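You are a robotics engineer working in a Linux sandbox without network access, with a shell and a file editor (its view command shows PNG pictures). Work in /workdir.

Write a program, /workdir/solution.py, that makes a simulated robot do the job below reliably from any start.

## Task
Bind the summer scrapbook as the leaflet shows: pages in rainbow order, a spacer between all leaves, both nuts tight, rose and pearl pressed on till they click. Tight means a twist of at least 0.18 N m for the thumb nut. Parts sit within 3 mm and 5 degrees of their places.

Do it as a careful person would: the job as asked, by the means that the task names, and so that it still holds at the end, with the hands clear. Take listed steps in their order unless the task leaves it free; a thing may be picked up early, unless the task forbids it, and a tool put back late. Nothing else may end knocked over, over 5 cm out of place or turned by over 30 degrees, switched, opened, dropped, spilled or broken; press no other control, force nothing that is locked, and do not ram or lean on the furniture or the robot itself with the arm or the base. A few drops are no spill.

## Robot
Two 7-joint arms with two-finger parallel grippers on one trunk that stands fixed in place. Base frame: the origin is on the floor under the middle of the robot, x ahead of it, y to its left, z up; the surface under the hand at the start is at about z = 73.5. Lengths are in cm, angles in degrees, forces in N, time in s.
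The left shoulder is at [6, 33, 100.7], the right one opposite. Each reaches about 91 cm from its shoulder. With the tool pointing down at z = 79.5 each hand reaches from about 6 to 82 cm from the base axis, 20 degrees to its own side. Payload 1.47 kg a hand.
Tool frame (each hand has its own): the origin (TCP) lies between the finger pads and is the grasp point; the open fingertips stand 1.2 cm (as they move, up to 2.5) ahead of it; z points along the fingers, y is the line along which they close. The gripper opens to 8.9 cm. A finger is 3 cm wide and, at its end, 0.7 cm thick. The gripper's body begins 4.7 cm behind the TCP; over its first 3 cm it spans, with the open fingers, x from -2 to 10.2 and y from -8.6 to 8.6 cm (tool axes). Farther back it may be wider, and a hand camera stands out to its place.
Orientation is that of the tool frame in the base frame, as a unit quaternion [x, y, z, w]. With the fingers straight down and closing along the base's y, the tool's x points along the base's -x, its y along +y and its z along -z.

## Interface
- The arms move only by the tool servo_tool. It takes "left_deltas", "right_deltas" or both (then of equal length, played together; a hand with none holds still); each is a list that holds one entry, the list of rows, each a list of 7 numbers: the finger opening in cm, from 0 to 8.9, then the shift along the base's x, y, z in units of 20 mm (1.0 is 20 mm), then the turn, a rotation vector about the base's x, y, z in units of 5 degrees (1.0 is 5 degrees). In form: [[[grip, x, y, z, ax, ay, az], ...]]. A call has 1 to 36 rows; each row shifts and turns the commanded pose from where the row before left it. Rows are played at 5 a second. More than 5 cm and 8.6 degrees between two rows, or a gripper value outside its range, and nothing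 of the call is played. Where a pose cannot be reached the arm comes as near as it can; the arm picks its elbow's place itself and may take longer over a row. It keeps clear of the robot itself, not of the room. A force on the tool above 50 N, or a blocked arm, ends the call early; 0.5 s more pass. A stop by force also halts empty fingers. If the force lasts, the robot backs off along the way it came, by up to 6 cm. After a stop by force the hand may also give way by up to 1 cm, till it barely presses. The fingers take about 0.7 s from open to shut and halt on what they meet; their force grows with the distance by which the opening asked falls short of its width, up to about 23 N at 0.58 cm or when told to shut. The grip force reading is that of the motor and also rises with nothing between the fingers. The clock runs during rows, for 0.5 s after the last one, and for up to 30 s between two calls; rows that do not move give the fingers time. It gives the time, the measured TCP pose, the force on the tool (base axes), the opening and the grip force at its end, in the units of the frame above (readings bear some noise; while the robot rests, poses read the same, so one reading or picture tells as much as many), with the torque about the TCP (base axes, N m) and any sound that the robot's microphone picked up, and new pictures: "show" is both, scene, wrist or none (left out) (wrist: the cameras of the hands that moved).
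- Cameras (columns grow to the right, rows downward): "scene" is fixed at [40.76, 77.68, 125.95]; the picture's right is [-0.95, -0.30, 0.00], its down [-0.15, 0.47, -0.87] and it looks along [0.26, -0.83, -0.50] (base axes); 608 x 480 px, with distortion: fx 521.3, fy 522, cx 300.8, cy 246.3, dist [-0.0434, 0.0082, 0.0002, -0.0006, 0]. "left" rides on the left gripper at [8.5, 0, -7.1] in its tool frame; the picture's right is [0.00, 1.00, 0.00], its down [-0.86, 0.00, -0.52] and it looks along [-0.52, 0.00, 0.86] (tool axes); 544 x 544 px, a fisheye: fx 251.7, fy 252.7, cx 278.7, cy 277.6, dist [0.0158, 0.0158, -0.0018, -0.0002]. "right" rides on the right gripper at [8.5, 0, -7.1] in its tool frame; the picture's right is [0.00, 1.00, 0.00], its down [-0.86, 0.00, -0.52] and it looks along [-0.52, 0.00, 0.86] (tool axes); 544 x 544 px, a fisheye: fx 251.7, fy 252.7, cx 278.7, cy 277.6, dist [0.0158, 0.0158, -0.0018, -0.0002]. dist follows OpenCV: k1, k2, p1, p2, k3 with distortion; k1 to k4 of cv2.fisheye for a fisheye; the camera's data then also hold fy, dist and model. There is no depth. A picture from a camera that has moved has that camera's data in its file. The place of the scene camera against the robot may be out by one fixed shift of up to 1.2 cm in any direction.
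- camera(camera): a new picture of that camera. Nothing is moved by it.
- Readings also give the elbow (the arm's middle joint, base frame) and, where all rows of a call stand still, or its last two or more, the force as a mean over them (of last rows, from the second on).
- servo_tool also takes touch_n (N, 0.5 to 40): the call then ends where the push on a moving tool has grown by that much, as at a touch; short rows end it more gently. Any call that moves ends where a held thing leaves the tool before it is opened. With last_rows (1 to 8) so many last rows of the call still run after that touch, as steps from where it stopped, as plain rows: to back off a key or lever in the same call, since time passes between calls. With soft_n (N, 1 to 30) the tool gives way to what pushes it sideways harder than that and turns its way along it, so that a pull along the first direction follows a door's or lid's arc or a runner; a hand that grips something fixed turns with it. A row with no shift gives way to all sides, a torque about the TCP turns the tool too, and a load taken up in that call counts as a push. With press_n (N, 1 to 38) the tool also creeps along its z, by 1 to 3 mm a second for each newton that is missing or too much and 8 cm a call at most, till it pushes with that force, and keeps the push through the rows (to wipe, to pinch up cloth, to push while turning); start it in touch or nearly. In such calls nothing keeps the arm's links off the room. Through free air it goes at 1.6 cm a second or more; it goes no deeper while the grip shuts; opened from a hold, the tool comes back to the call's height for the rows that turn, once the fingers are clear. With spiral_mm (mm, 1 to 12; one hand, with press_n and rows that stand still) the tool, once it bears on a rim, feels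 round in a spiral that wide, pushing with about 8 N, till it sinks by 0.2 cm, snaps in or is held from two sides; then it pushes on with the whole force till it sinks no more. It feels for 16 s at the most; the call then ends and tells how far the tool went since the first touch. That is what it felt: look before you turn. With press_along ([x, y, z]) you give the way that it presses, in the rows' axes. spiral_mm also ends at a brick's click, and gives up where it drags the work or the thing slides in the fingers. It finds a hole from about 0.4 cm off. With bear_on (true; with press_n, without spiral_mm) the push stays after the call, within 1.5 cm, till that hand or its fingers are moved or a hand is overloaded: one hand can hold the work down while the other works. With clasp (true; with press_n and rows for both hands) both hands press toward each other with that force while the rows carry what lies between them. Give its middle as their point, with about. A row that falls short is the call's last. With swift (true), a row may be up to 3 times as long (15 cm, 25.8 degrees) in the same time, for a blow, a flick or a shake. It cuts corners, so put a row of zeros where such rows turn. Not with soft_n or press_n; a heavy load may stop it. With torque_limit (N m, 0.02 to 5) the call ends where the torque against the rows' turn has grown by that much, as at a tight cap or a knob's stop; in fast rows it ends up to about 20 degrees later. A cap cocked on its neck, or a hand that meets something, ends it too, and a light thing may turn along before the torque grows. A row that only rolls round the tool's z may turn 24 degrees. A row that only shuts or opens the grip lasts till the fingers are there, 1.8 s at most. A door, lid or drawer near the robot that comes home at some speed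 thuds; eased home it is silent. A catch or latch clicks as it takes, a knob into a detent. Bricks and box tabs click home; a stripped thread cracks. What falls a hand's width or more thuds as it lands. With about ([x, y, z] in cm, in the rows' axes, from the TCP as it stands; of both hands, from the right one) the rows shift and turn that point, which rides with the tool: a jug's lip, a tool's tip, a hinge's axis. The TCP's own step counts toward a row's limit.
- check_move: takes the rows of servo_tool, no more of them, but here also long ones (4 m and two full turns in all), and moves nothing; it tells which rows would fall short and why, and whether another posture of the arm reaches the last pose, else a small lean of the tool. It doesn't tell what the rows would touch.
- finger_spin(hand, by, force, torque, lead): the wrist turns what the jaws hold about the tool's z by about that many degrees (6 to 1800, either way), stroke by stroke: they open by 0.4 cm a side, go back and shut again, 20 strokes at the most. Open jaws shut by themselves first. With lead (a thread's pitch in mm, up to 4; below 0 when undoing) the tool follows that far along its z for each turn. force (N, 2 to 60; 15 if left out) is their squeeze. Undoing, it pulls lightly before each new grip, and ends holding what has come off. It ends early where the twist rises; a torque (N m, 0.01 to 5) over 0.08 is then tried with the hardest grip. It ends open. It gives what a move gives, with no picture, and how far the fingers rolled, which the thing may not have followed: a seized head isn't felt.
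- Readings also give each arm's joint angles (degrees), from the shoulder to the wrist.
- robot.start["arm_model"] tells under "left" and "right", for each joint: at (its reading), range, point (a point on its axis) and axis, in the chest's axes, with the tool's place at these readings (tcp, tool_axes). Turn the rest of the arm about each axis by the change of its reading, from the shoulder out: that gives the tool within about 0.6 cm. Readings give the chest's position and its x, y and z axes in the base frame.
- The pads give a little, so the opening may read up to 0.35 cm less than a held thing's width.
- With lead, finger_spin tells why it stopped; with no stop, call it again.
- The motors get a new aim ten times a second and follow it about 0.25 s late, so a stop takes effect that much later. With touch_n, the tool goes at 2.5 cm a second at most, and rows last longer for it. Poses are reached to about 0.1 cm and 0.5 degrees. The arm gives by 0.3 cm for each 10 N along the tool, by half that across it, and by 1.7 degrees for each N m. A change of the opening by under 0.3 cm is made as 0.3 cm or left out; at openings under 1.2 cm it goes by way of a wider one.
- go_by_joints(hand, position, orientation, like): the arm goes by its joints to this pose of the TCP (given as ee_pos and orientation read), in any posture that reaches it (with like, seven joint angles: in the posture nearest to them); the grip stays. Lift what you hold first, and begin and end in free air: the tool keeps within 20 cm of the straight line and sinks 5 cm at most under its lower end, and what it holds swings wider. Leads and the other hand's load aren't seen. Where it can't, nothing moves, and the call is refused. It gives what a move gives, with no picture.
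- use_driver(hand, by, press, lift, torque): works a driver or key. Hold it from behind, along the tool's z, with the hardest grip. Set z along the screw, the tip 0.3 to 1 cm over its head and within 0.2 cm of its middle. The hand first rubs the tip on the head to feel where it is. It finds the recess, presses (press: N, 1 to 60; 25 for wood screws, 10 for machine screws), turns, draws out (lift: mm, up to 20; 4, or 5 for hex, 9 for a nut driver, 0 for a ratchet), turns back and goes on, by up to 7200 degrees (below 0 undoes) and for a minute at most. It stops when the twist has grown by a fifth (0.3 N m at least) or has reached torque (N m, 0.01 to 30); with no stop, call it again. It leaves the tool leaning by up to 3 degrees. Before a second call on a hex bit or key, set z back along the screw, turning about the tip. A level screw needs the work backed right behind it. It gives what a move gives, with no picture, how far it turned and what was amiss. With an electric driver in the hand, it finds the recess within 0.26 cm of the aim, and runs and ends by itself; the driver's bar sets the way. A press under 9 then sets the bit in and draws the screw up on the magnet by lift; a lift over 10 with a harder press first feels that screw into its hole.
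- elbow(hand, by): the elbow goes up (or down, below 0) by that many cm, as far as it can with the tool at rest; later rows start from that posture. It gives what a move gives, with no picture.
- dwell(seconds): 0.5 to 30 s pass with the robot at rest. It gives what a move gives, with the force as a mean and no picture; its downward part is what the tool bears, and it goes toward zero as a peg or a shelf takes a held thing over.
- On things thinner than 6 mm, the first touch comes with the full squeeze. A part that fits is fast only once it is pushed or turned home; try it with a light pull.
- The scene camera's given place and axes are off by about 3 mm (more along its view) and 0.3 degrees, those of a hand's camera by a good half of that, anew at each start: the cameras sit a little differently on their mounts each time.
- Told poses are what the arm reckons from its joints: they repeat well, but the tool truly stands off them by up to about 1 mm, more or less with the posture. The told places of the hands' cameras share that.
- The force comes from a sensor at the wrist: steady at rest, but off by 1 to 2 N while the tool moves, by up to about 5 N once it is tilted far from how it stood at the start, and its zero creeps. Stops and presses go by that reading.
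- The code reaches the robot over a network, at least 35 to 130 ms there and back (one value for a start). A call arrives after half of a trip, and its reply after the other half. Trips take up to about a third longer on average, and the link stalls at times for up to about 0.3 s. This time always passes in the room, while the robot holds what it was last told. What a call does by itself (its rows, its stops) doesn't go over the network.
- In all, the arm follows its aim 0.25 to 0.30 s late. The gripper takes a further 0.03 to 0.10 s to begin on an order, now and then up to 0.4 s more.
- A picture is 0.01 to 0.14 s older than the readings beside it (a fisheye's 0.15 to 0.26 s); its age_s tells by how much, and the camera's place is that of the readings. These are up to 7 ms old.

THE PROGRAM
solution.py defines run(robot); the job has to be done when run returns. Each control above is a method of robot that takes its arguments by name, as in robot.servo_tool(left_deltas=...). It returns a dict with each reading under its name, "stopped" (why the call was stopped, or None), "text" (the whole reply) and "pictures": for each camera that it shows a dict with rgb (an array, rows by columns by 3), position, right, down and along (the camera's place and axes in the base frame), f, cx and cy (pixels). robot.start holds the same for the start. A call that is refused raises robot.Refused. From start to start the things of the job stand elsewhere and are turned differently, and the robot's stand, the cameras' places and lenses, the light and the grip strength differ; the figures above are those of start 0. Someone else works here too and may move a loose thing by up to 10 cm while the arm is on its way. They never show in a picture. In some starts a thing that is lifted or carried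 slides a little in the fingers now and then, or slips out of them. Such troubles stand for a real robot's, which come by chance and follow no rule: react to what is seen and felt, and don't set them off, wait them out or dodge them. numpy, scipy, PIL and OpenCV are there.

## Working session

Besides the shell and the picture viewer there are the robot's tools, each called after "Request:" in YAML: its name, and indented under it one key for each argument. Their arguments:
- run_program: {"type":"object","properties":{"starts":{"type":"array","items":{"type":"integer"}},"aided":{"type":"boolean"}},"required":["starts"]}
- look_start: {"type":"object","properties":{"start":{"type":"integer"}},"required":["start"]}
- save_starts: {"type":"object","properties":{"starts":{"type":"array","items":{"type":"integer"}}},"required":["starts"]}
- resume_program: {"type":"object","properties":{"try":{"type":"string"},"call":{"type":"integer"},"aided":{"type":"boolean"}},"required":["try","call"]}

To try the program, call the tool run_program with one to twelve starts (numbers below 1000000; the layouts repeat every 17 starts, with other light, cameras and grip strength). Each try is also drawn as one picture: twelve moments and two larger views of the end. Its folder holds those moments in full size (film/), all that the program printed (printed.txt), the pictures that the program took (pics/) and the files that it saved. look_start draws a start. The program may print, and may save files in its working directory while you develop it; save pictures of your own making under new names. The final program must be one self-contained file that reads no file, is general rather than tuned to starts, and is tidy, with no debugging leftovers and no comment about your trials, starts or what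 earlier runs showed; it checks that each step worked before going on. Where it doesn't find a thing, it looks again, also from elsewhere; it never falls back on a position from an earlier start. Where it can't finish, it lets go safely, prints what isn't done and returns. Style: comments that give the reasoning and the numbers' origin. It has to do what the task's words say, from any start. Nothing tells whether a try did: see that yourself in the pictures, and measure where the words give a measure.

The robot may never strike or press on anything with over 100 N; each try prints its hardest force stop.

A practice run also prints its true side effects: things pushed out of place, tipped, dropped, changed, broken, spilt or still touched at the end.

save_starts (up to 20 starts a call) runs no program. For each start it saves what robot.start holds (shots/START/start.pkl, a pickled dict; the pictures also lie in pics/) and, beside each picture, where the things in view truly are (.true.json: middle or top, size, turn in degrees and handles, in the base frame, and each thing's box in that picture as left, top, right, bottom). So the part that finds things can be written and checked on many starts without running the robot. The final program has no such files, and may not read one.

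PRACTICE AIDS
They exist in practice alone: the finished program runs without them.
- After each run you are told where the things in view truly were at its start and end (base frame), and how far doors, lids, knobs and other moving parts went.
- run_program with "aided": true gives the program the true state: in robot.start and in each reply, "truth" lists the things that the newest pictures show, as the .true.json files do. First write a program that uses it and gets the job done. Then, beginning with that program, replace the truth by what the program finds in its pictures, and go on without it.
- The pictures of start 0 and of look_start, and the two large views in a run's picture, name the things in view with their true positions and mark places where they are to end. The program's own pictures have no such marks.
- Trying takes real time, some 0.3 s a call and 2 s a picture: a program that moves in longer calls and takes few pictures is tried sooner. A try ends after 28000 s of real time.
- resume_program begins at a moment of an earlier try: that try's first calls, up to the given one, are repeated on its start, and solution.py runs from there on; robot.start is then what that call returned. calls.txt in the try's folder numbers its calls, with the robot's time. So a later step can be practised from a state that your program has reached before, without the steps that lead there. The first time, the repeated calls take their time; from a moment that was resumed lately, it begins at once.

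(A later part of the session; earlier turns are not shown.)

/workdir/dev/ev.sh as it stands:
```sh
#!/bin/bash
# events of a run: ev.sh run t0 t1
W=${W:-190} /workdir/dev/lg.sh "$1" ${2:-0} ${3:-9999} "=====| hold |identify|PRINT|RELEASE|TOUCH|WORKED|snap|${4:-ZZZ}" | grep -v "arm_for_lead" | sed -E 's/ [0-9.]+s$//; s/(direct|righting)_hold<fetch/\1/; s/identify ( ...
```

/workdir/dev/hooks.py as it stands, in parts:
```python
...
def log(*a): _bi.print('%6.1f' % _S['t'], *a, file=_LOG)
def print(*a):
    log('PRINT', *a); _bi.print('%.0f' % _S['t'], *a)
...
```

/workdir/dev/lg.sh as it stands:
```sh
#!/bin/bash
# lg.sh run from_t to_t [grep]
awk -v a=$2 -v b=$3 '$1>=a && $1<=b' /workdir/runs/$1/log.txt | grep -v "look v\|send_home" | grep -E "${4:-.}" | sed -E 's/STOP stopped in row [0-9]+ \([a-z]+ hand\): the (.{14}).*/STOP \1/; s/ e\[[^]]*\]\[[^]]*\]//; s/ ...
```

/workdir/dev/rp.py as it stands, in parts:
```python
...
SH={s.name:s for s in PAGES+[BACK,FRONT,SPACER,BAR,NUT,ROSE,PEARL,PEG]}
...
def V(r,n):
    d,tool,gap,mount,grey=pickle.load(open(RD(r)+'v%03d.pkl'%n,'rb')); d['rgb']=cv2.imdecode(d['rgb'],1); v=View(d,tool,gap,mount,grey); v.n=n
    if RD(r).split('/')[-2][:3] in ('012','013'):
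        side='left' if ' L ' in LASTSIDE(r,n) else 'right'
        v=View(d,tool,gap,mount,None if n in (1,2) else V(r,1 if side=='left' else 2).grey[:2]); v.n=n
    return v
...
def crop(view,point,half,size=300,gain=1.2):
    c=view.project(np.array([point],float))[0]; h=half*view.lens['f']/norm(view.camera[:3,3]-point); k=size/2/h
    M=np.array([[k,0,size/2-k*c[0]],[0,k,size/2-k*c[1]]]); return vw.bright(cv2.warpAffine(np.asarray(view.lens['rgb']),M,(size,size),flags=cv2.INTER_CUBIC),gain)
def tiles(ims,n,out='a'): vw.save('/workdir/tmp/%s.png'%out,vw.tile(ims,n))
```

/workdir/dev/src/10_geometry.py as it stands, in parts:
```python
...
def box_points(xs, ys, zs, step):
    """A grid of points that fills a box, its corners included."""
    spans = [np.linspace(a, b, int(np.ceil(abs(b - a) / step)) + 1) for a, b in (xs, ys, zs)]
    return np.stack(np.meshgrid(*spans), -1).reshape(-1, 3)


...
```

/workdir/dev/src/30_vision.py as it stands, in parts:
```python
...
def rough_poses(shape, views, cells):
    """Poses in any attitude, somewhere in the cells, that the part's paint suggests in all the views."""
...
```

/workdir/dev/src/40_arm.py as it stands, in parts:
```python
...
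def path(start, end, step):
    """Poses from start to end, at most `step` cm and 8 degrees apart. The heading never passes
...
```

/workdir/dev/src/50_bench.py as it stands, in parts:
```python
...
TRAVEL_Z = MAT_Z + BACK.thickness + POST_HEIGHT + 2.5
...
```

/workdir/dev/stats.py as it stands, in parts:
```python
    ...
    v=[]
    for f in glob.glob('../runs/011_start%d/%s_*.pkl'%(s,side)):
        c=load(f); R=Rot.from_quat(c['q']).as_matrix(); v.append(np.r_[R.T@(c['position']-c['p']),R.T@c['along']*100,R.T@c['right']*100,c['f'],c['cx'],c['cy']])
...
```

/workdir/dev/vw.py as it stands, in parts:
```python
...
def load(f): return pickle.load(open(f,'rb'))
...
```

```bash
cd /workdir/dev; T=$(grep "===== 14" ../runs/041_start83/log.txt | awk '{print $1}'); W=200 ./lg.sh 041_start83 $T 735 | tail -22 | sed -E 's/command<//'; grep -h "RELEASE binding bar" ../runs/03[78]*/log.txt ../runs/041*/log.txt | sed -E 's/ +/ /g'; grep "RELEASE thumb" ../runs/041_start83/log.txt; grep -c "TOUCH binding" ../runs/041*/log.txt | tr '\n' ' ' | sed 's/..\/runs\///g'
```

```text
 720.1 fit188 binding bar remeasure<sight_goal [87] [-0.04 0.02 1.94] rv[-0.2 -0.8] yaw 0.0 d [0. 0.02 0.08] [-0. -0.7 -0. ] sup 0.84 weak 0.50 vis 0.55 paint 0.45 0.00
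 720.1 fit189 binding bar remeasure<sight_goal [87] [-0.04 0.02 1.93] rv[-0.2 -0.7] yaw 0.0 d [0. 0.02 0.08] [-0. -0.6 -0. ] sup 0.84 weak 0.50 vis 0.55 paint 0.45 0.00
 720.1 fit190 posts sight_goal<thread [87] [66.37 -2.91 74.85] rv[0. 0.] yaw 0.0 d [-0.01 -0.02 0. ] [0. -0. 0.3] sup 0.85 weak 0.83 vis 1.00 
 722.3 #364 R move [66.39 -2.91 85. ] rv[0.2 -0.2] yaw 0.1 F [0.0, 0.6, 0.4] Tz -0.01 gap 1.61 24.0 
 722.3 fit191 binding bar remeasure<thread [88] [0.02 0.02 1.86] rv[-0.2 -0.1] yaw 0.0 d [0. 0. 0.] [-0. 0.1 0. ] sup 0.75 weak 0.80 vis 0.55 paint 0.45 0.00
 722.3 fit192 binding bar remeasure<thread [88] [-0.04 0.05 1.92] rv[-0.2 0.2] yaw -0.1 d [-0.06 0.03 0.05] [-0. 0.3 -0.1] sup 0.88 weak 0.80 vis 0.55 paint 0.46 0.00
 722.3 fit193 binding bar remeasure<thread [88] [-0.03 0.05 1.91] rv[-0.2 0.2] yaw -0.1 d [-0.05 0.03 0.05] [-0. 0.4 -0.1] sup 0.88 weak 0.80 vis 0.55 paint 0.46 0.00
 722.3 fit194 binding bar remeasure<thread [88] [-0.03 0.05 1.9 ] rv[-0.2 0.3] yaw -0.1 d [-0.05 0.03 0.04] [-0. 0.4 -0.1] sup 0.84 weak 0.80 vis 0.55 paint 0.46 0.00
 723.8 #366 R move [66.41 -2.83 84.53] rv[0.1 -0. ] yaw -0.3 F [0.1, 0.4, -0.3] Tz 0.0 gap 1.61 24.1 
 727.0 #367 R feel [66.41 -2.84 83.22] rv[0.1 -0. ] yaw -0.3 F [0.1, 0.0, -0.2] Tz 0.0 gap 1.61 24.2 
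 728.8 #368 R feel [66.42 -2.85 83.14] rv[0.1 -0. ] yaw -0.3 F [0.2, 0.1, 0.8] Tz 0.0 gap 1.61 24.6 STOP force on the t
 728.8 RELEASE binding bar [0.01 0.02 0.27 -0.12 -0.15 -0.31] [0.2 0.1 0.8]
 730.0 #369 R grip [66.42 -2.85 83.13] rv[0.1 -0. ] yaw -0.3 F [-0.2, -0.1, 0.4] Tz 0.0 gap 2.2 0.0 
 731.4 #370 R move [66.38 -2.88 86.71] rv[0.1 -0. ] yaw -0.3 F [0.0, 0.0, 0.2] Tz -0.01 gap 2.2 0.0 
 733.2 #371 R move [58.71 -6.71 86.71] rv[-0.1 0.2] yaw 26.7 F [0.2, -0.1, 0.2] Tz 0.0 gap 8.89 0.1 
 733.2 fit195 binding bar seen_in_seat<find_seated [89] [66.31 -2.85 81.02] rv[0. 0.] yaw -0.3 d [-0.06 0.06 0.07] [0. 0. -0.3] sup 1.00 weak 1.00 vis 1.00 paint 0.77 0.00
 733.2 STATE 15 call 372
 733.2 ===== 15 put_on thumb nut
 733.2 spot thumb nut 0 ['[76.3 21.7 74.6] 0.91', '[76.3 16.6 74.6] 0.86', '[57.6 3.9 75.6] 0.41', '[57.5 13.4 75.5] 0.27', '[49.7 3.8 75.3] 0.30', '[57.6 6. 75.6] 0.31'] 0.1s
 733.2 spot thumb nut 1 ['[76.4 21.5 74.6] 0.92', '[76.4 16.6 74.6] 0.83'] 0.0s
 733.2 spot thumb nut 2 ['[57.5 2.7 75.6] 0.40', '[49.7 2.8 75.4] 0.38', '[57.4 6.3 75.3] 0.33'] 0.1s
 733.2 hold direct_hold<arm_for_lead thumb nut left w 2.52 cost 62.5+0.0 CRAMPED from [76.24 21.32 76.75] [5. -3. 60.] to [69.15 -2.78 84.43] [-3. -5. -30.] tilt 0>0 0.1s
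 814.8 RELEASE binding bar [-0.05 0.09 0.32 -0.02 -0.19 0.25] [ 0.3 -0.4 0.9]
 661.4 RELEASE binding bar [-0.05 -0. 0.27 -0.12 -0.15 0.09] [ 0.8 -0.9 -0.8]
 704.5 RELEASE binding bar [ 0.07 0.01 0.31 -0.12 -0.11 0.01] [-0.1 0.2 1.2]
 703.4 RELEASE binding bar [ 0.01 0.02 0.24 -0.35 0.11 0.04] [0.5 0. 0.6]
 895.5 RELEASE binding bar [-0.08 -0.19 0.15 -0.23 -0.04 0.18] [-0.7 -0.7 0.9]
 732.3 RELEASE binding bar [ 0.06 -0.1 0.12 -0.11 0.21 0.02] [-0.8 0. 0.4]
 677.8 RELEASE binding bar [ 0. 0.06 0.21 -0.12 0.06 0.03] [-0.6 -0.4 0.9]
 723.4 RELEASE binding bar [-0.01 -0.01 0.48 -0.01 0.2 0.21] [-0.7 0.9 -0.1]
 715.3 RELEASE binding bar [ 0.01 0.04 0.34 -0. -0.04 -0.16] [0. 0.3 0.4]
 726.2 RELEASE binding bar [-0. -0.01 0.37 0. 0.02 0.19] [-0.2 0.1 1.3]
 742.3 RELEASE binding bar [ 0.03 -0.01 0.16 0. 0. 0.11] [-0.6 0.5 1.2]
 691.9 RELEASE binding bar [ 0.06 0.01 0.18 -0.01 -0.01 0.3 ] [0.1 0. 1.3]
 694.2 RELEASE binding bar [ 0.1 -0.01 0.15 -0.12 0.12 -0.27] [-0.2 -0.3 0.6]
 768.8 RELEASE binding bar [-0.02 0.04 0.38 -0. -0.09 -0.02] [ 0.5 -0.5 0.9]
 734.5 RELEASE binding bar [ 0.03 -0.01 0.24 -0.12 -0.14 -0.06] [-0.1 0.1 0.8]
 687.5 RELEASE binding bar [ 0.01 0.03 0.05 -0.12 -0.24 -0.04] [-0.3 0.8 1.7]
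 683.7 RELEASE binding bar [ 0.02 0.02 0.2 -0. -0.03 0.08] [ 0.4 -0.6 0.8]
 820.4 RELEASE binding bar [ 0.06 -0.04 0.42 -0.18 -0.33 -0.04] [0.1 0.1 1.5]
 728.8 RELEASE binding bar [ 0.01 0.02 0.27 -0.12 -0.15 -0.31] [0.2 0.1 0.8]
 708.0 RELEASE binding bar [ 0.01 -0. 0.24 0.01 -0.09 -0.09] [ 0.2 -0.2 1.2]
 822.5 RELEASE binding bar [ 0.03 0.02 0.31 -0.01 -0.16 -0. ] [ 0.5 -0.2 1.2]
 702.4 RELEASE binding bar [0.02 0.05 0.14 0. 0.13 0. ] [ 0.2 -0.5 0.5]
 677.7 RELEASE binding bar [ 0.04 -0.01 0.32 -0.01 0.28 -0.05] [ 0. -1.1 -0.4]
 774.7   RELEASE thumb nut [ 0.04  0.01 -0.08  0.14  0.02 -0.02] [-0.2  0.1 -0.6]
 816.5   RELEASE thumb nut [ 0.03 -0.06 -0.05  0.01 -0.22 -0.18] [-1.6  0.3  0.7]
1032.7   RELEASE thumb nut [-0.02 -0.01 -0.06  0.11  0.03 21.28] [-0.1  0.8  0.4]
1126.4   RELEASE thumb nut [ 0.04  0.07 -0.01  0.03 -0.11 41.92] [-0.7 -0.3  0.2]
041_start62/log.txt:0 041_start63/log.txt:0 041_start64/log.txt:0 041_start68/log.txt:0 041_start71/log.txt:0 041_start74/log.txt:0 041_start78/log.txt:0 041_start83/log.txt:0 041_start84/log.txt:0 041_start86/log.txt:0 041_start87/log.txt:0 041_start92/log.txt:0 
```

```bash
cd /workdir/dev; F='s/stopped in row.*left the tool.*/SLIP/; s/ w [0-9.]+ cost//'; W=175 ./ev.sh 041_start63 505 560 | sed -E "$F"; echo; W=175 ./ev.sh 041_start63 560 950 | grep -E "id spacer v[0-9]+ \[(5[89]|6[0-3])\.[0-9 ] *-[3-9]\."; echo; W=175 ./ev.sh 041_start71 1375 1410 "#.*STOP|heard" | sed -E "$F"; echo; W=175 ./ev.sh 041_start74 750 1300 | grep -v "None$\|RELEASE\|push_clear" | sed -E "$F; s/ v([0-9]+) \[[^]]*\] FOUND/ v\1/"
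```

```text
 518.5 PRINT the right hand did not arrive: SLIP
 518.5 RELEASE spacer [-7.67 -8.27 5.46 -0.11 0. 0.02] [-0.5 -0.5 -0.3]
 540.4 id spacer v73 [60.6 -6. 76. ] None
 540.4 id spacer v73 [60.2 -6.4 75.8] None
 540.4 id spacer v73 [53.2 -2. 75.2] None
 540.4 id spacer v73 [53.2 5. 75.1] None
 540.4 id spacer v73 [54. 14.1 75.6] None
 540.4 id spacer v73 [51.2 -12.1 73.4] None
 540.4 id spacer v73 [46.4 14.6 75. ] None
 546.1 hold direct spacer right 6.3+3.3 from [67.34 -36.07 77.78] [0. -3. 0.] to [66.13 6.99 81.31] [0. -3. 0.] tilt 0>0

 694.1 id spacer v97 [60.9 -6.6 75.2] None
 708.6 id spacer v103 [60.6 -6.3 75.2] None
 708.6 id spacer v103 [60.4 -6.6 75.6] None
 723.1 id spacer v109 [60.7 -6.5 75.5] None
 791.7 id spacer v126 [60.6 -6.5 74. ] None
 791.7 id spacer v126 [60.6 -6.6 75.7] None
 805.5 id spacer v132 [60.8 -6.6 75.3] None
 818.2 id spacer v137 [60.4 -6.6 75.4] None
 903.4 id spacer v167 [60.7 -6.5 75.4] None
 916.8 id spacer v172 [60. -6.2 75.1] None

1390.1 #689 R command<move [55.19 -14.62 86.79] rv[-0.5 0.1] yaw 14.4 F [-0.7, 0.4, 0.7] Tz -0.01 gap 1.28 0.4 STOP held thing lef
1390.1 PRINT the right hand did not arrive: SLIP
1390.1 RELEASE pearl [-8.18 -2.21 3.5 -0.39 -0.03 -0.04] [-0.7 0.4 0.7]

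 762.5 PRINT the left hand did not arrive: SLIP
 790.9 id thumb nut v117 [65.87 -10.74 75.7 ] t149 s0.77 w0.66 m0.32
 790.9 id thumb nut v117 [65.87 -10.74 75.7 ] t149 s0.76 w0.65 m0.31
 790.9 hold righting thumb nut right 373.7+10.2 CRAMPED from [65.85 -10.61 77.53] [18. 2. -85.] to [58.34 -1.39 76.14] [5. -54. 5.] tilt 149>77
 808.2 PRINT something is in the way over the thumb nut
 820.6 id thumb nut v122 [65.83 -10.74 75.29] t170 s0.72 w0.52 m0.43
 820.6 id thumb nut v122 [65.83 -10.74 75.29] t170 s0.72 w0.52 m0.44
 820.6 hold righting thumb nut right 506.4+0.8 CRAMPED from [65.71 -11.29 77.47] [35. -8. 78.] to [59.86 0.38 77.36] [-25. -10. 82.] tilt 170>109
 838.5 PRINT something is in the way over the thumb nut
 848.9 id thumb nut v127 [65.87 -10.87 75.29] t21 s0.72 w0.59 m0.46
 848.9 id thumb nut v127 [65.84 -10.74 75.29] t171 s0.73 w0.54 m0.45
 848.9 hold righting thumb nut right 520.6+6.4 from [65.91 -9.59 77.23] [-6. 0. -93.] to [57.96 -1.37 76.55] [8. -46. -4.] tilt 171>130
 867.6 PRINT the thumb nut has moved
 879.1 id thumb nut v133 [65.88 -10.81 75.14] t13 s0.75 w0.71 m0.48
 879.1 id thumb nut v133 [65.88 -10.81 75.14] t13 s0.75 w0.72 m0.48
 879.1 hold righting thumb nut right 61.0+0.2 CRAMPED from [65.96 -10.04 77.33] [-18. 2. 85.] to [60.3 -1.29 77.39] [0. 9. 41.] tilt 13>0
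 893.9 PRINT something is in the way over the thumb nut
 904.0 id thumb nut v138 [65.87 -10.74 75.26] t172 s0.71 w0.48 m0.43
 904.0 id thumb nut v138 [65.92 -10.89 75.3 ] t23 s0.72 w0.62 m0.45
 942.7 id thumb nut v143 [65.88 -10.84 75.23] t168 s0.77 w0.64 m0.45
 942.7 id thumb nut v143 [65.88 -10.84 75.23] t168 s0.76 w0.61 m0.45
 942.7 hold righting thumb nut right 491.0+9.2 CRAMPED from [65.87 -10.95 77.38] [24. -3. -96.] to [58.09 -0.88 76.31] [-5. -52. -6.] tilt 168>92
 960.6 PRINT something is in the way over the thumb nut
 972.2 id thumb nut v148 [65.91 -10.8 75.26] t169 s0.76 w0.59 m0.46
 972.2 id thumb nut v148 [65.91 -10.8 75.26] t169 s0.75 w0.59 m0.44
 972.2 hold righting thumb nut right 507.2+6.2 from [65.92 -9.64 77.17] [-6. 0. -91.] to [57.81 -1.53 76.55] [10. -45. -1.] tilt 169>129
 994.9 PRINT the fingers do not get down beside the thumb nut
1006.1 id thumb nut v154 [65.91 -10.8 75.3 ] t169 s0.75 w0.57 m0.44
1006.1 id thumb nut v154 [65.91 -10.8 75.3 ] t169 s0.75 w0.58 m0.45
1046.6 id thumb nut v159 [65.91 -10.81 75.32] t168 s0.76 w0.63 m0.49
1046.6 id thumb nut v159 [65.91 -10.81 75.32] t168 s0.75 w0.60 m0.48
1046.6 hold righting thumb nut right 495.6+9.7 CRAMPED from [65.93 -10.92 77.45] [24. 4. -82.] to [57.88 -1.62 76.22] [8. -53. 8.] tilt 168>90
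1063.8 PRINT something is in the way over the thumb nut
1075.0 id thumb nut v164 [65.9 -10.83 75.3 ] t167 s0.73 w0.55 m0.47
1075.0 id thumb nut v164 [65.9 -10.82 75.29] t168 s0.73 w0.53 m0.46
1075.0 hold righting thumb nut right 503.7+8.5 CRAMPED from [65.9 -9.67 77.17] [-6. -0. -90.] to [57.76 -1.33 76.35] [0. -51. 0.] tilt 167>123
1096.3 PRINT the fingers do not get down beside the thumb nut
1107.7 id thumb nut v170 [65.92 -10.79 75.31] t169 s0.72 w0.55 m0.47
1107.7 id thumb nut v170 [65.92 -10.79 75.31] t169 s0.72 w0.54 m0.46
1146.9 id thumb nut v175 [65.94 -10.82 75.38] t168 s0.73 w0.56 m0.43
1146.9 id thumb nut v175 [65.93 -10.82 75.39] t168 s0.72 w0.53 m0.44
1146.9 hold righting thumb nut right 485.9+10.0 from [65.87 -9.66 77.27] [-6. -0. -87.] to [57.76 -1.44 76.24] [3. -54. 3.] tilt 168>120
1171.3 PRINT the fingers missed the thumb nut
1201.2 id thumb nut v186 [65.86 -10.75 75.24] t172 s0.74 w0.59 m0.47
1201.2 id thumb nut v186 [65.86 -10.75 75.24] t171 s0.73 w0.58 m0.45
1201.2 hold righting thumb nut right 485.6+9.5 CRAMPED from [65.84 -10.86 77.45] [24. -4. -99.] to [58.38 -2.51 76.28] [32. -43. 36.] tilt 172>94
1219.8 PRINT something is in the way over the thumb nut
1231.6 id thumb nut v191 [65.91 -10.69 75.27] t171 s0.72 w0.53 m0.45
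1231.6 id thumb nut v191 [65.91 -10.69 75.27] t171 s0.70 w0.56 m0.44
1272.7 id thumb nut v196 [65.91 -10.75 75.28] t167 s0.75 w0.64 m0.46
1272.7 id thumb nut v196 [65.91 -10.75 75.28] t167 s0.75 w0.64 m0.46
1272.7 hold righting thumb nut right 492.3+9.5 CRAMPED from [65.92 -10.86 77.39] [24. 4. -81.] to [57.9 -1.56 76.24] [8. -53. 9.] tilt 167>89
1289.8 PRINT something is in the way over the thumb nut
1289.8 PRINT the thumb nut could not be put in its place
1294.1 PRINT Not done: put on the thumb nut, tighten the thumb nut, tighten the thumb nut, put on the rose, press home the rose, put on the pearl, press home the pearl.
```

```bash
cd /workdir/dev; cat > t1.py <<'E'
from rp import *
ims=[crop(V('041_start63',i),np.array([60.5,-6.5,75.2]),7,size=300,gain=1.5) for i in (73,74,75,76,77)]
ims+=[crop(V('041_start74',i),np.array([65.9,-10.8,75.2]),6,size=300,gain=1.5) for i in (117,118,119,120,132)]
tiles(ims,5)
E
python t1.py; ls ../runs/041_start71/film; W=120 ./ev.sh 041_start71 1390 1830 | awk '{print $4,$5,$6,$7}' | tr '\n' ';' | cut -c1-2500
```

```text
00_0s.png
01_67s.png
02_114s.png
03_185s.png
04_286s.png
05_446s.png
06_616s.png
07_856s.png
08_1059s.png
09_1308s.png
10_1532s.png
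11_1829s.png
right hand did not;[-8.18 -2.21 3.5 -0.39;v145 [55.3 -14. 76.4];v145 [44.7 -19.1 80.3];v145 [43.2 -19.5 80.2];v145 [44. -20.7 81.3];v145 [44. -27.8 77.;v145 [45.2 -29.6 78.;v154 [55.3 -14.2 75.7];pearl left w 2.34;[-3.56 10.66 9.99 8.65;v160 [59.9 -11.3 76.3];v160 [45.4 -27.6 77.;v160 [44.4 -27.9 80.;v160 [46. -29.9 78.;v160 [45.2 -28.7 76.8];v160 [44.2 -28.6 77.7];v165 [60. -11.3 76.3];v165 [43.8 -19.8 80.9];v165 [43.8 -27.7 78.2];v165 [43.3 -28.3 76.4];v165 [39.5 -28.5 75.6];v165 [39.7 -29.7 75.8];v170 [59.7 -10.6 76.5];v170 [45.6 -26.5 77.8];v170 [43.8 -26.1 79.;v170 [43.1 -27.5 80.2];v170 [42. -26.5 76.2];v170 [42.4 -28. 76.9];v183 [60. -11.2 76.1];v183 [47.7 -24.1 79.;v183 [47.2 -25.8 79.7];v183 [46.9 -26.4 80.9];v183 [46. -26.3 77.1];v183 [46.4 -27.4 77.6];v192 [59.9 -11.5 76.2];v192 [38.2 -14.4 79.9];v192 [39.3 -15.9 80.9];v192 [42.5 -21.9 80.;v192 [41.1 -21.9 81.3];v192 [41.3 -22.9 82.7];v197 [69.8 -9. 81.1];v197 [69.5 -10.1 81.5];v197 [69.6 -12. 81.5];v197 [67.2 -8.2 81.8];v197 [67.1 -11.1 82.1];v197 [82.9 3. 80.;v202 [41.8 2.5 85.1];v202 [40.4 2.9 84.;v202 [37.9 4. 82.6];v202 [38.8 2.2 83.1];v202 [38.5 2.8 80.6];v202 [36.6 4.1 81.;v207 [82.6 5.8 75.1];v207 [82.9 5.4 79.5];v207 [85.3 10.6 79.1];v207 [85. 0.9 73.8];v207 [84.7 -1. 74.9];v207 [85.2 -0.3 74.4];v212 [41.5 22.4 81.8];v212 [40.2 22.3 83.9];v212 [39. 20.8 79.3];v212 [37.6 21. 77.1];v212 [36.8 20.6 77.8];v212 [37.6 19.6 79.3];v222 [42.7 -43.1 72.6];v222 [41.9 -44.2 73.2];v222 [43.1 -45.1 72.;v222 [42.6 -44.6 73.5];v222 [43. -46.4 74.1];v222 [35. -43.1 75.6];v227 [82.3 -28.1 81.8];v227 [84. -29.8 81.1];v227 [58.9 -36.3 82.3];v227 [85.3 -23.4 80.4];v227 [58.3 -42.9 82.4];v227 [59.3 -44.1 83.4];v232 [48.7 -62.4 81.3];v232 [45.1 -62.7 81.5];v232 [45.8 -64.9 80.5];v232 [43.3 -63.3 83.1];v232 [41.1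 -63.7 84.6];v232 [38.1 -64.1 83.1];v237 [78.4 -65.4 73.3];v237 [78.3 -65.9 74.2];v237 [80.5 -65.3 73.6];v237 [60.9 -62.8 84.1];v237 [59.9 -64.5 83.4];v237 [82.2 -65.8 79.5];loose pearl is to;done: put on the;
```

View /workdir/tmp/a.png

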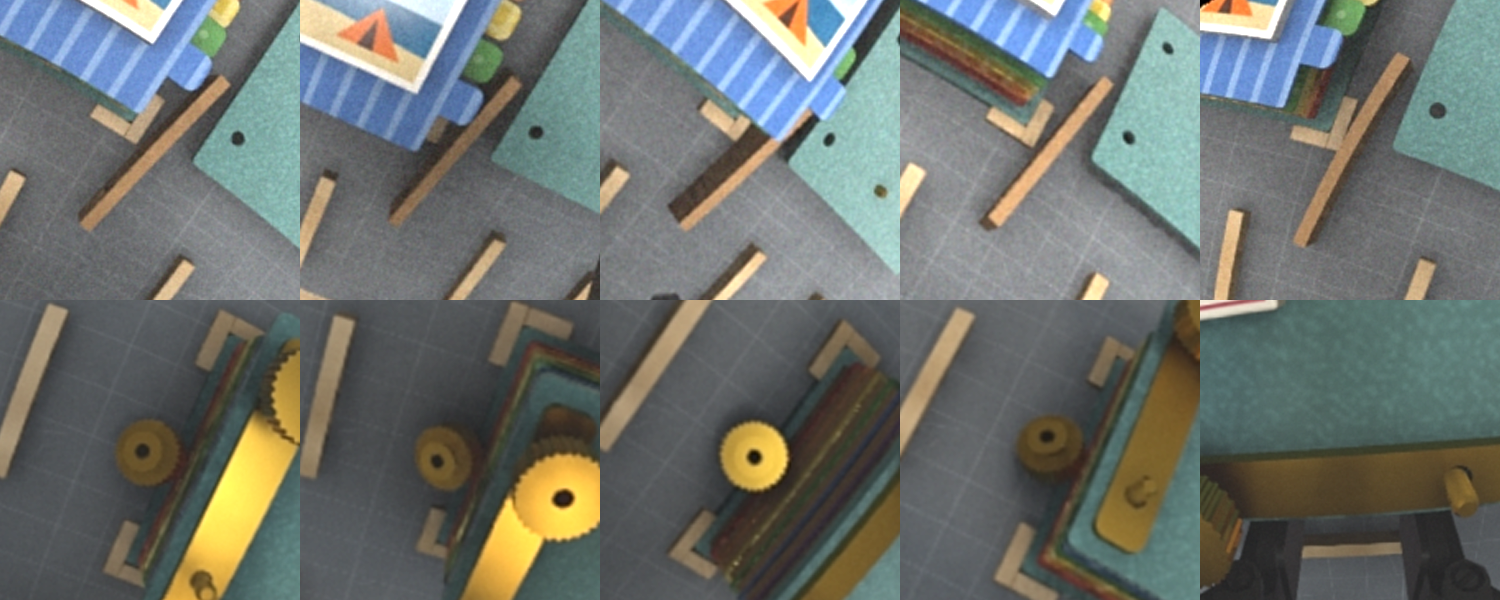

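View /workdir/runs/041_start71/film.png

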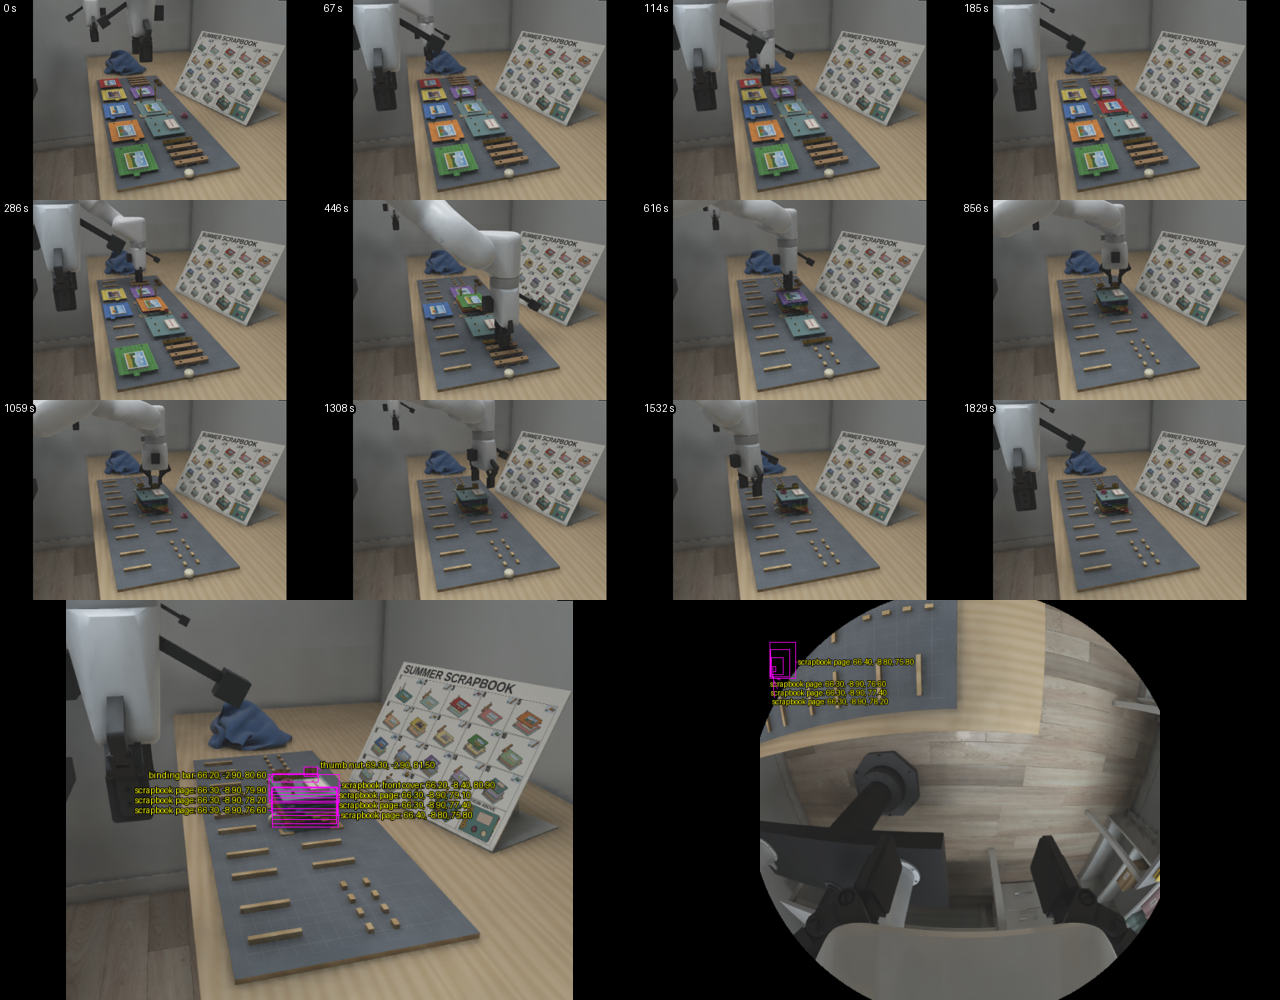

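```bash
cd /workdir/dev; W=190 ./lg.sh 041_start71 1400 1490 "FOUND|hold|RELEASE|PRINT|<grip|<feel|spot" | sed -E 's/command<//'; cat > t1.py <<'E'
from rp import *
r='041_start71'
ims=[crop(V(r,i),np.array([55.3,-14.2,75.7]),5,size=300,gain=1.5) for i in range(145,150)]
ims+=[crop(V(r,i),np.array([60,-11.3,76]),5,size=300,gain=1.5) for i in range(160,165)]
tiles(ims,5)
E
python t1.py
```

```text
1441.8 spot pearl 150 ['[54.9 -14.7 75.1] 0.46', '[54.4 -15.4 74.2] 0.53', '[55.6 -13.7 76.5] 0.38', '[56.4 -12.6 78.1] 0.30'] 0.5s
1441.8 spot pearl 152 ['[54.4 -13.9 74.1] 0.52', '[55.7 -14.1 76.9] 0.30'] 0.4s
1441.8 hold direct_hold<arm_for_lead pearl right w 2.34 cost 53.3+0.1 CRAMPED from [54.4 -15.39 76.13] [0. -0. -15.] to [63.46 -12.41 83.19] [-0. -0. 15.] tilt 0>0 0.2s
1454.7 spot pearl 154 ['[55.3 -14.2 75.7] 0.46'] 0.1s
1454.7 identify pearl [154, 155, 156, 157, 158] [55.3 -14.2 75.7] FOUND [55.42 -14.55 75.65] t93 s0.91 w0.89 m0.36 1.2s
1454.7 hold righting_hold<fetch pearl left w 2.34 cost 55.7+9.2 CRAMPED from [55.42 -14.55 77.17] [0. -0. -77.] to [58.89 -24.9 76.68] [-28. -45. -32.] tilt 93>41 0.4s
1470.5 #739 L feel [55.44 -14.55 80.16] rv[0.2 0. ] yaw -77.1 F [0.1, -0.4, 0.3] Tz 0.0 gap 3.41 0.0 
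1477.5 #742 L grip [55.41 -14.55 77.14] rv[-0.2 0.1] yaw -77.1 F [0.0, -0.6, 0.2] Tz 0.0 gap 2.35 23.4 
1482.5 RELEASE pearl [-3.56 10.66 9.99 8.65 4.03 -4.57] [0.2 -0.5 0.5]
1483.7 #745 L grip [55.47 -14.47 86.72] rv[-24.2 -37.9] yaw -41.7 F [0.0, -0.6, 0.6] Tz 0.05 gap 2.97 0.0 
```

View /workdir/tmp/a.png

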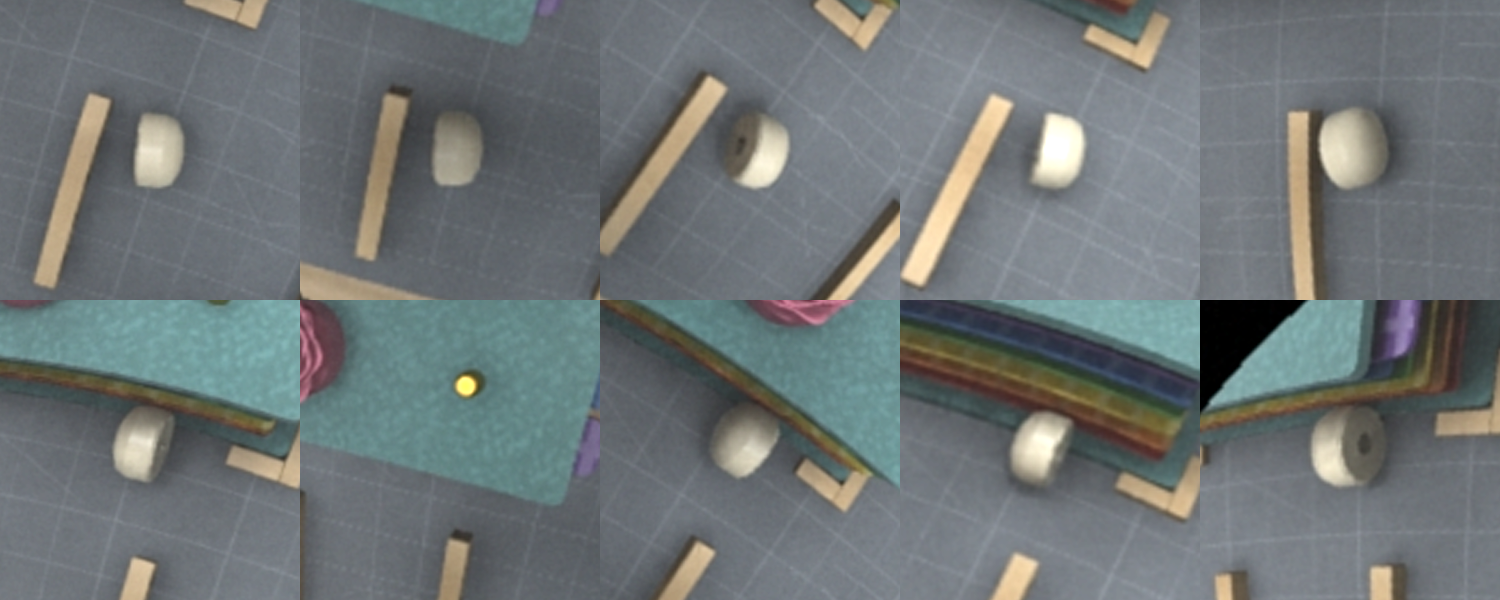

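```bash
cd /workdir/dev; W=150 ./lg.sh 041_start74 790 1300 "STOP|<push_clear|<grip|<pick_up" | grep "#" | sed -E 's/command<//; s/ Tz [-0-9.]+//; s/STOP.*/STOP/'; python - <<'E'
import pickle,numpy as np
print(pickle.load(open('/workdir/runs/041_start74/state_16.pkl','rb'))['book'].round(2))
E
ls /workdir/runs/041_start74/film
```

```text
 808.2 #450 R feel [65.83 -10.44 82. ] rv[17.9 1.5] yaw -85.0 F [-0.5, 1.3, -0.4] gap 3.57 0.1 STOP
 838.5 #462 R feel [65.65 -11.31 84.3 ] rv[35.2 -7.7] yaw 77.6 F [0.5, -0.1, 0.3] gap 3.68 0.1 STOP
 893.9 #487 R feel [65.97 -10.03 82.8 ] rv[-18. 1.7] yaw 84.7 F [0.8, -0.5, 0.7] gap 3.68 0.1 STOP
 922.7 #501 L feel [68.56 -9.91 84.54] rv[-29.9 3.4] yaw -96.2 F [-0.4, 1.1, 0.5] gap 0.0 23.3 STOP
 926.8 #503 L push_clear [65.06 -9.57 84.64] rv[-29.9 3.4] yaw -96.2 F [-0.3, 0.3, -0.1] gap 0.0 23.0 
 960.6 #518 R feel [65.79 -10.81 83.15] rv[23.7 -2.4] yaw -96.0 F [-0.2, 1.3, -0.1] gap 3.65 0.1 STOP
 994.9 #532 R pick_up [65.92 -9.63 77.92] rv[-5.9 -0.1] yaw -90.4 F [0.0, -0.8, 0.7] gap 3.68 0.0 STOP
1026.3 #546 L feel [63.24 -10.35 83.35] rv[-29.1 -9. ] yaw -73.2 F [0.2, 0.6, 0.1] gap 0.0 22.3 STOP
1030.4 #548 L push_clear [66.48 -9.31 83.42] rv[-28.6 -9. ] yaw -73.2 F [-0.3, 0.3, -0.3] gap 0.0 22.3 
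1063.8 #563 R feel [65.91 -10.84 82.95] rv[23.6 3.4] yaw -81.2 F [0.1, 0.4, 0.1] gap 3.57 0.0 STOP
1096.3 #577 R pick_up [65.92 -9.66 77.94] rv[-5.9 0.3] yaw -90.2 F [-0.1, -0.5, 0.8] gap 3.6 0.0 STOP
1126.8 #591 L feel [66.24 -12.95 83.75] rv[-29.8 -4.6] yaw -81.7 F [-0.3, 0.6, 0.5] gap 0.0 22.6 STOP
1130.9 #593 L push_clear [65.73 -9.53 83.88] rv[-29.8 -4.6] yaw -81.7 F [-0.3, 0.4, -0.1] gap 0.0 22.5 
1170.2 #610 R pick_up [65.92 -9.68 77.91] rv[-6. -0.3] yaw -86.8 F [-0.2, -0.6, 0.4] gap 3.65 0.0 STOP
1171.3 #611 R grip [65.96 -9.64 78.07] rv[-6. -0.3] yaw -86.8 F [0.8, -0.2, 2.4] gap 1.77 0.0 
1172.5 #612 R grip [65.85 -9.69 77.89] rv[-6.1 -0.4] yaw -86.8 F [0.8, -0.5, 1.2] gap 3.16 0.0 
1219.8 #635 R feel [65.8 -10.66 82.98] rv[23.8 -3.9] yaw -98.6 F [-0.6, 0.7, 0.4] gap 3.51 0.0 STOP
1250.3 #649 L feel [63.24 -10.02 82.43] rv[-29.1 -6.8] yaw -76.7 F [0.2, 0.7, 0.4] gap 0.0 23.2 STOP
1254.4 #651 L push_clear [66.68 -9.24 82.54] rv[-29.1 -6.8] yaw -76.7 F [-0.3, 0.2, -0.2] gap 0.0 22.6 
1289.8 #666 R feel [65.94 -10.77 82.87] rv[23.6 3.7] yaw -81.4 F [1.0, 0.1, -0.3] gap 3.6 0.1 STOP
[[ 1.000e+00 -1.000e-02  0.000e+00  6.632e+01]
 [ 1.000e-02  1.000e+00 -0.000e+00 -1.287e+01]
 [-0.000e+00  0.000e+00  1.000e+00  7.486e+01]
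 [ 0.000e+00  0.000e+00  0.000e+00  1.000e+00]]
00_0s.png
01_51s.png
02_96s.png
03_160s.png
04_221s.png
05_311s.png
06_430s.png
07_596s.png
08_775s.png
09_965s.png
10_1131s.png
11_1294s.png
```

```bash
cd /workdir/dev; cat > ds.py <<'E'
from rp import *
import re,os
out=[]
for d in sorted(glob.glob('/workdir/runs/03[0-9]_*')+glob.glob('/workdir/runs/04[01]_*')):
    r=os.path.basename(d); sets={}; step=None
    for l in open(d+'/log.txt'):
        m=re.search(r'STATE (\d+)',l)
        if m: step=m.group(1)
        m=re.search(r'identify ([a-z ]+) \[([\d, ]+)\] \[([^]]*)\] (None|FOUND \[([^]]*)\] t(\d+))',l)
        if m:
            k=(m.group(1),tuple(map(int,m.group(2).split(',')))); e=sets.setdefault(k,dict(step=step,found=[]))
            if m.group(5): e['found'].append((np.array(m.group(5).split(),float),int(m.group(6))))
    for (name,ns),e in sets.items():
        f=d+'/state_%s.pkl'%e['step'] if e['step'] else '/workdir/runs/038_start67/state_12.pkl' if r[:3] in('039','040') else None
        if not f or not os.path.exists(f): continue
        if e['found'] and all(t<8 for p,t in e['found']) and r[:3] not in ('039',) and np.random.rand()<0.85: continue
        st=pickle.load(open(f,'rb')); sh=SH[name]; vs=[V(r,n) for n in ns]; c=vs[0].told[:3,3]-[2,0,0]
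        cells=box_points(c[0]+np.array([-13,13]),c[1]+np.array([-13,13]),(74,TRAVEL_Z),0.6)
        out.append(dict(r=r,name=name,ns=ns,book=st['book'],filled=st['filled'],found=e['found'],rough=list(rough_poses(sh,vs,cells))))
pickle.dump(out,open('ds.pkl','wb')); print(len(out),sum(len(o['rough']) for o in out),sum(bool(o['found']) for o in out))
print(collections.Counter((o['r'],o['name']) for o in out))
E
time python ds.py
```

```text
190 894 129
Counter({('039_start67', 'spacer'): 22, ('040_start67', 'thumb nut'): 19, ('039_start67', 'binding bar'): 17, ('041_start63', 'spacer'): 17, ('041_start74', 'thumb nut'): 17, ('041_start71', 'pearl'): 15, ('040_start67', 'pearl'): 11, ('040_start67', 'rose'): 10, ('033_start39', 'pearl'): 7, ('041_start64', 'thumb nut'): 7, ('037_start55', 'thumb nut'): 6, ('037_start56', 'pearl'): 3, ('038_start67', 'pearl'): 3, ('041_start86', 'spacer'): 3, ('030_start44', 'thumb nut'): 2, ('032_start48', 'pearl'): 2, ('037_start52', 'violet page'): 2, ('037_start57', 'binding bar'): 2, ('031_start45', 'blue page'): 1, ('032_start48', 'rose'): 1, ('037_start52', 'thumb nut'): 1, ('037_start52', 'rose'): 1, ('037_start52', 'pearl'): 1, ('037_start57', 'red page'): 1, ('037_start57', 'green page'): 1, ('037_start58', 'orange page'): 1, ('037_start58', 'thumb nut'): 1, ('038_start59', 'rose'): 1, ('038_start60', 'pearl'): 1, ('038_start61', 'blue page'): 1, ('038_start65', 'rose'): 1, ('038_start65', 'pearl'): 1, ('038_start67', 'red page'): 1, ('038_start67', 'thumb nut'): 1, ('038_start72', 'rose'): 1, ('038_start72', 'pearl'): 1, ('041_start62', 'rose'): 1, ('041_start62', 'pearl'): 1, ('041_start71', 'thumb nut'): 1, ('041_start74', 'red page'): 1, ('041_start78', 'thumb nut'): 1, ('041_start86', 'pearl'): 1, ('041_start92', 'pearl'): 1})
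real	3m48.106s
user	3m43.077s
sys	0m12.464s
```

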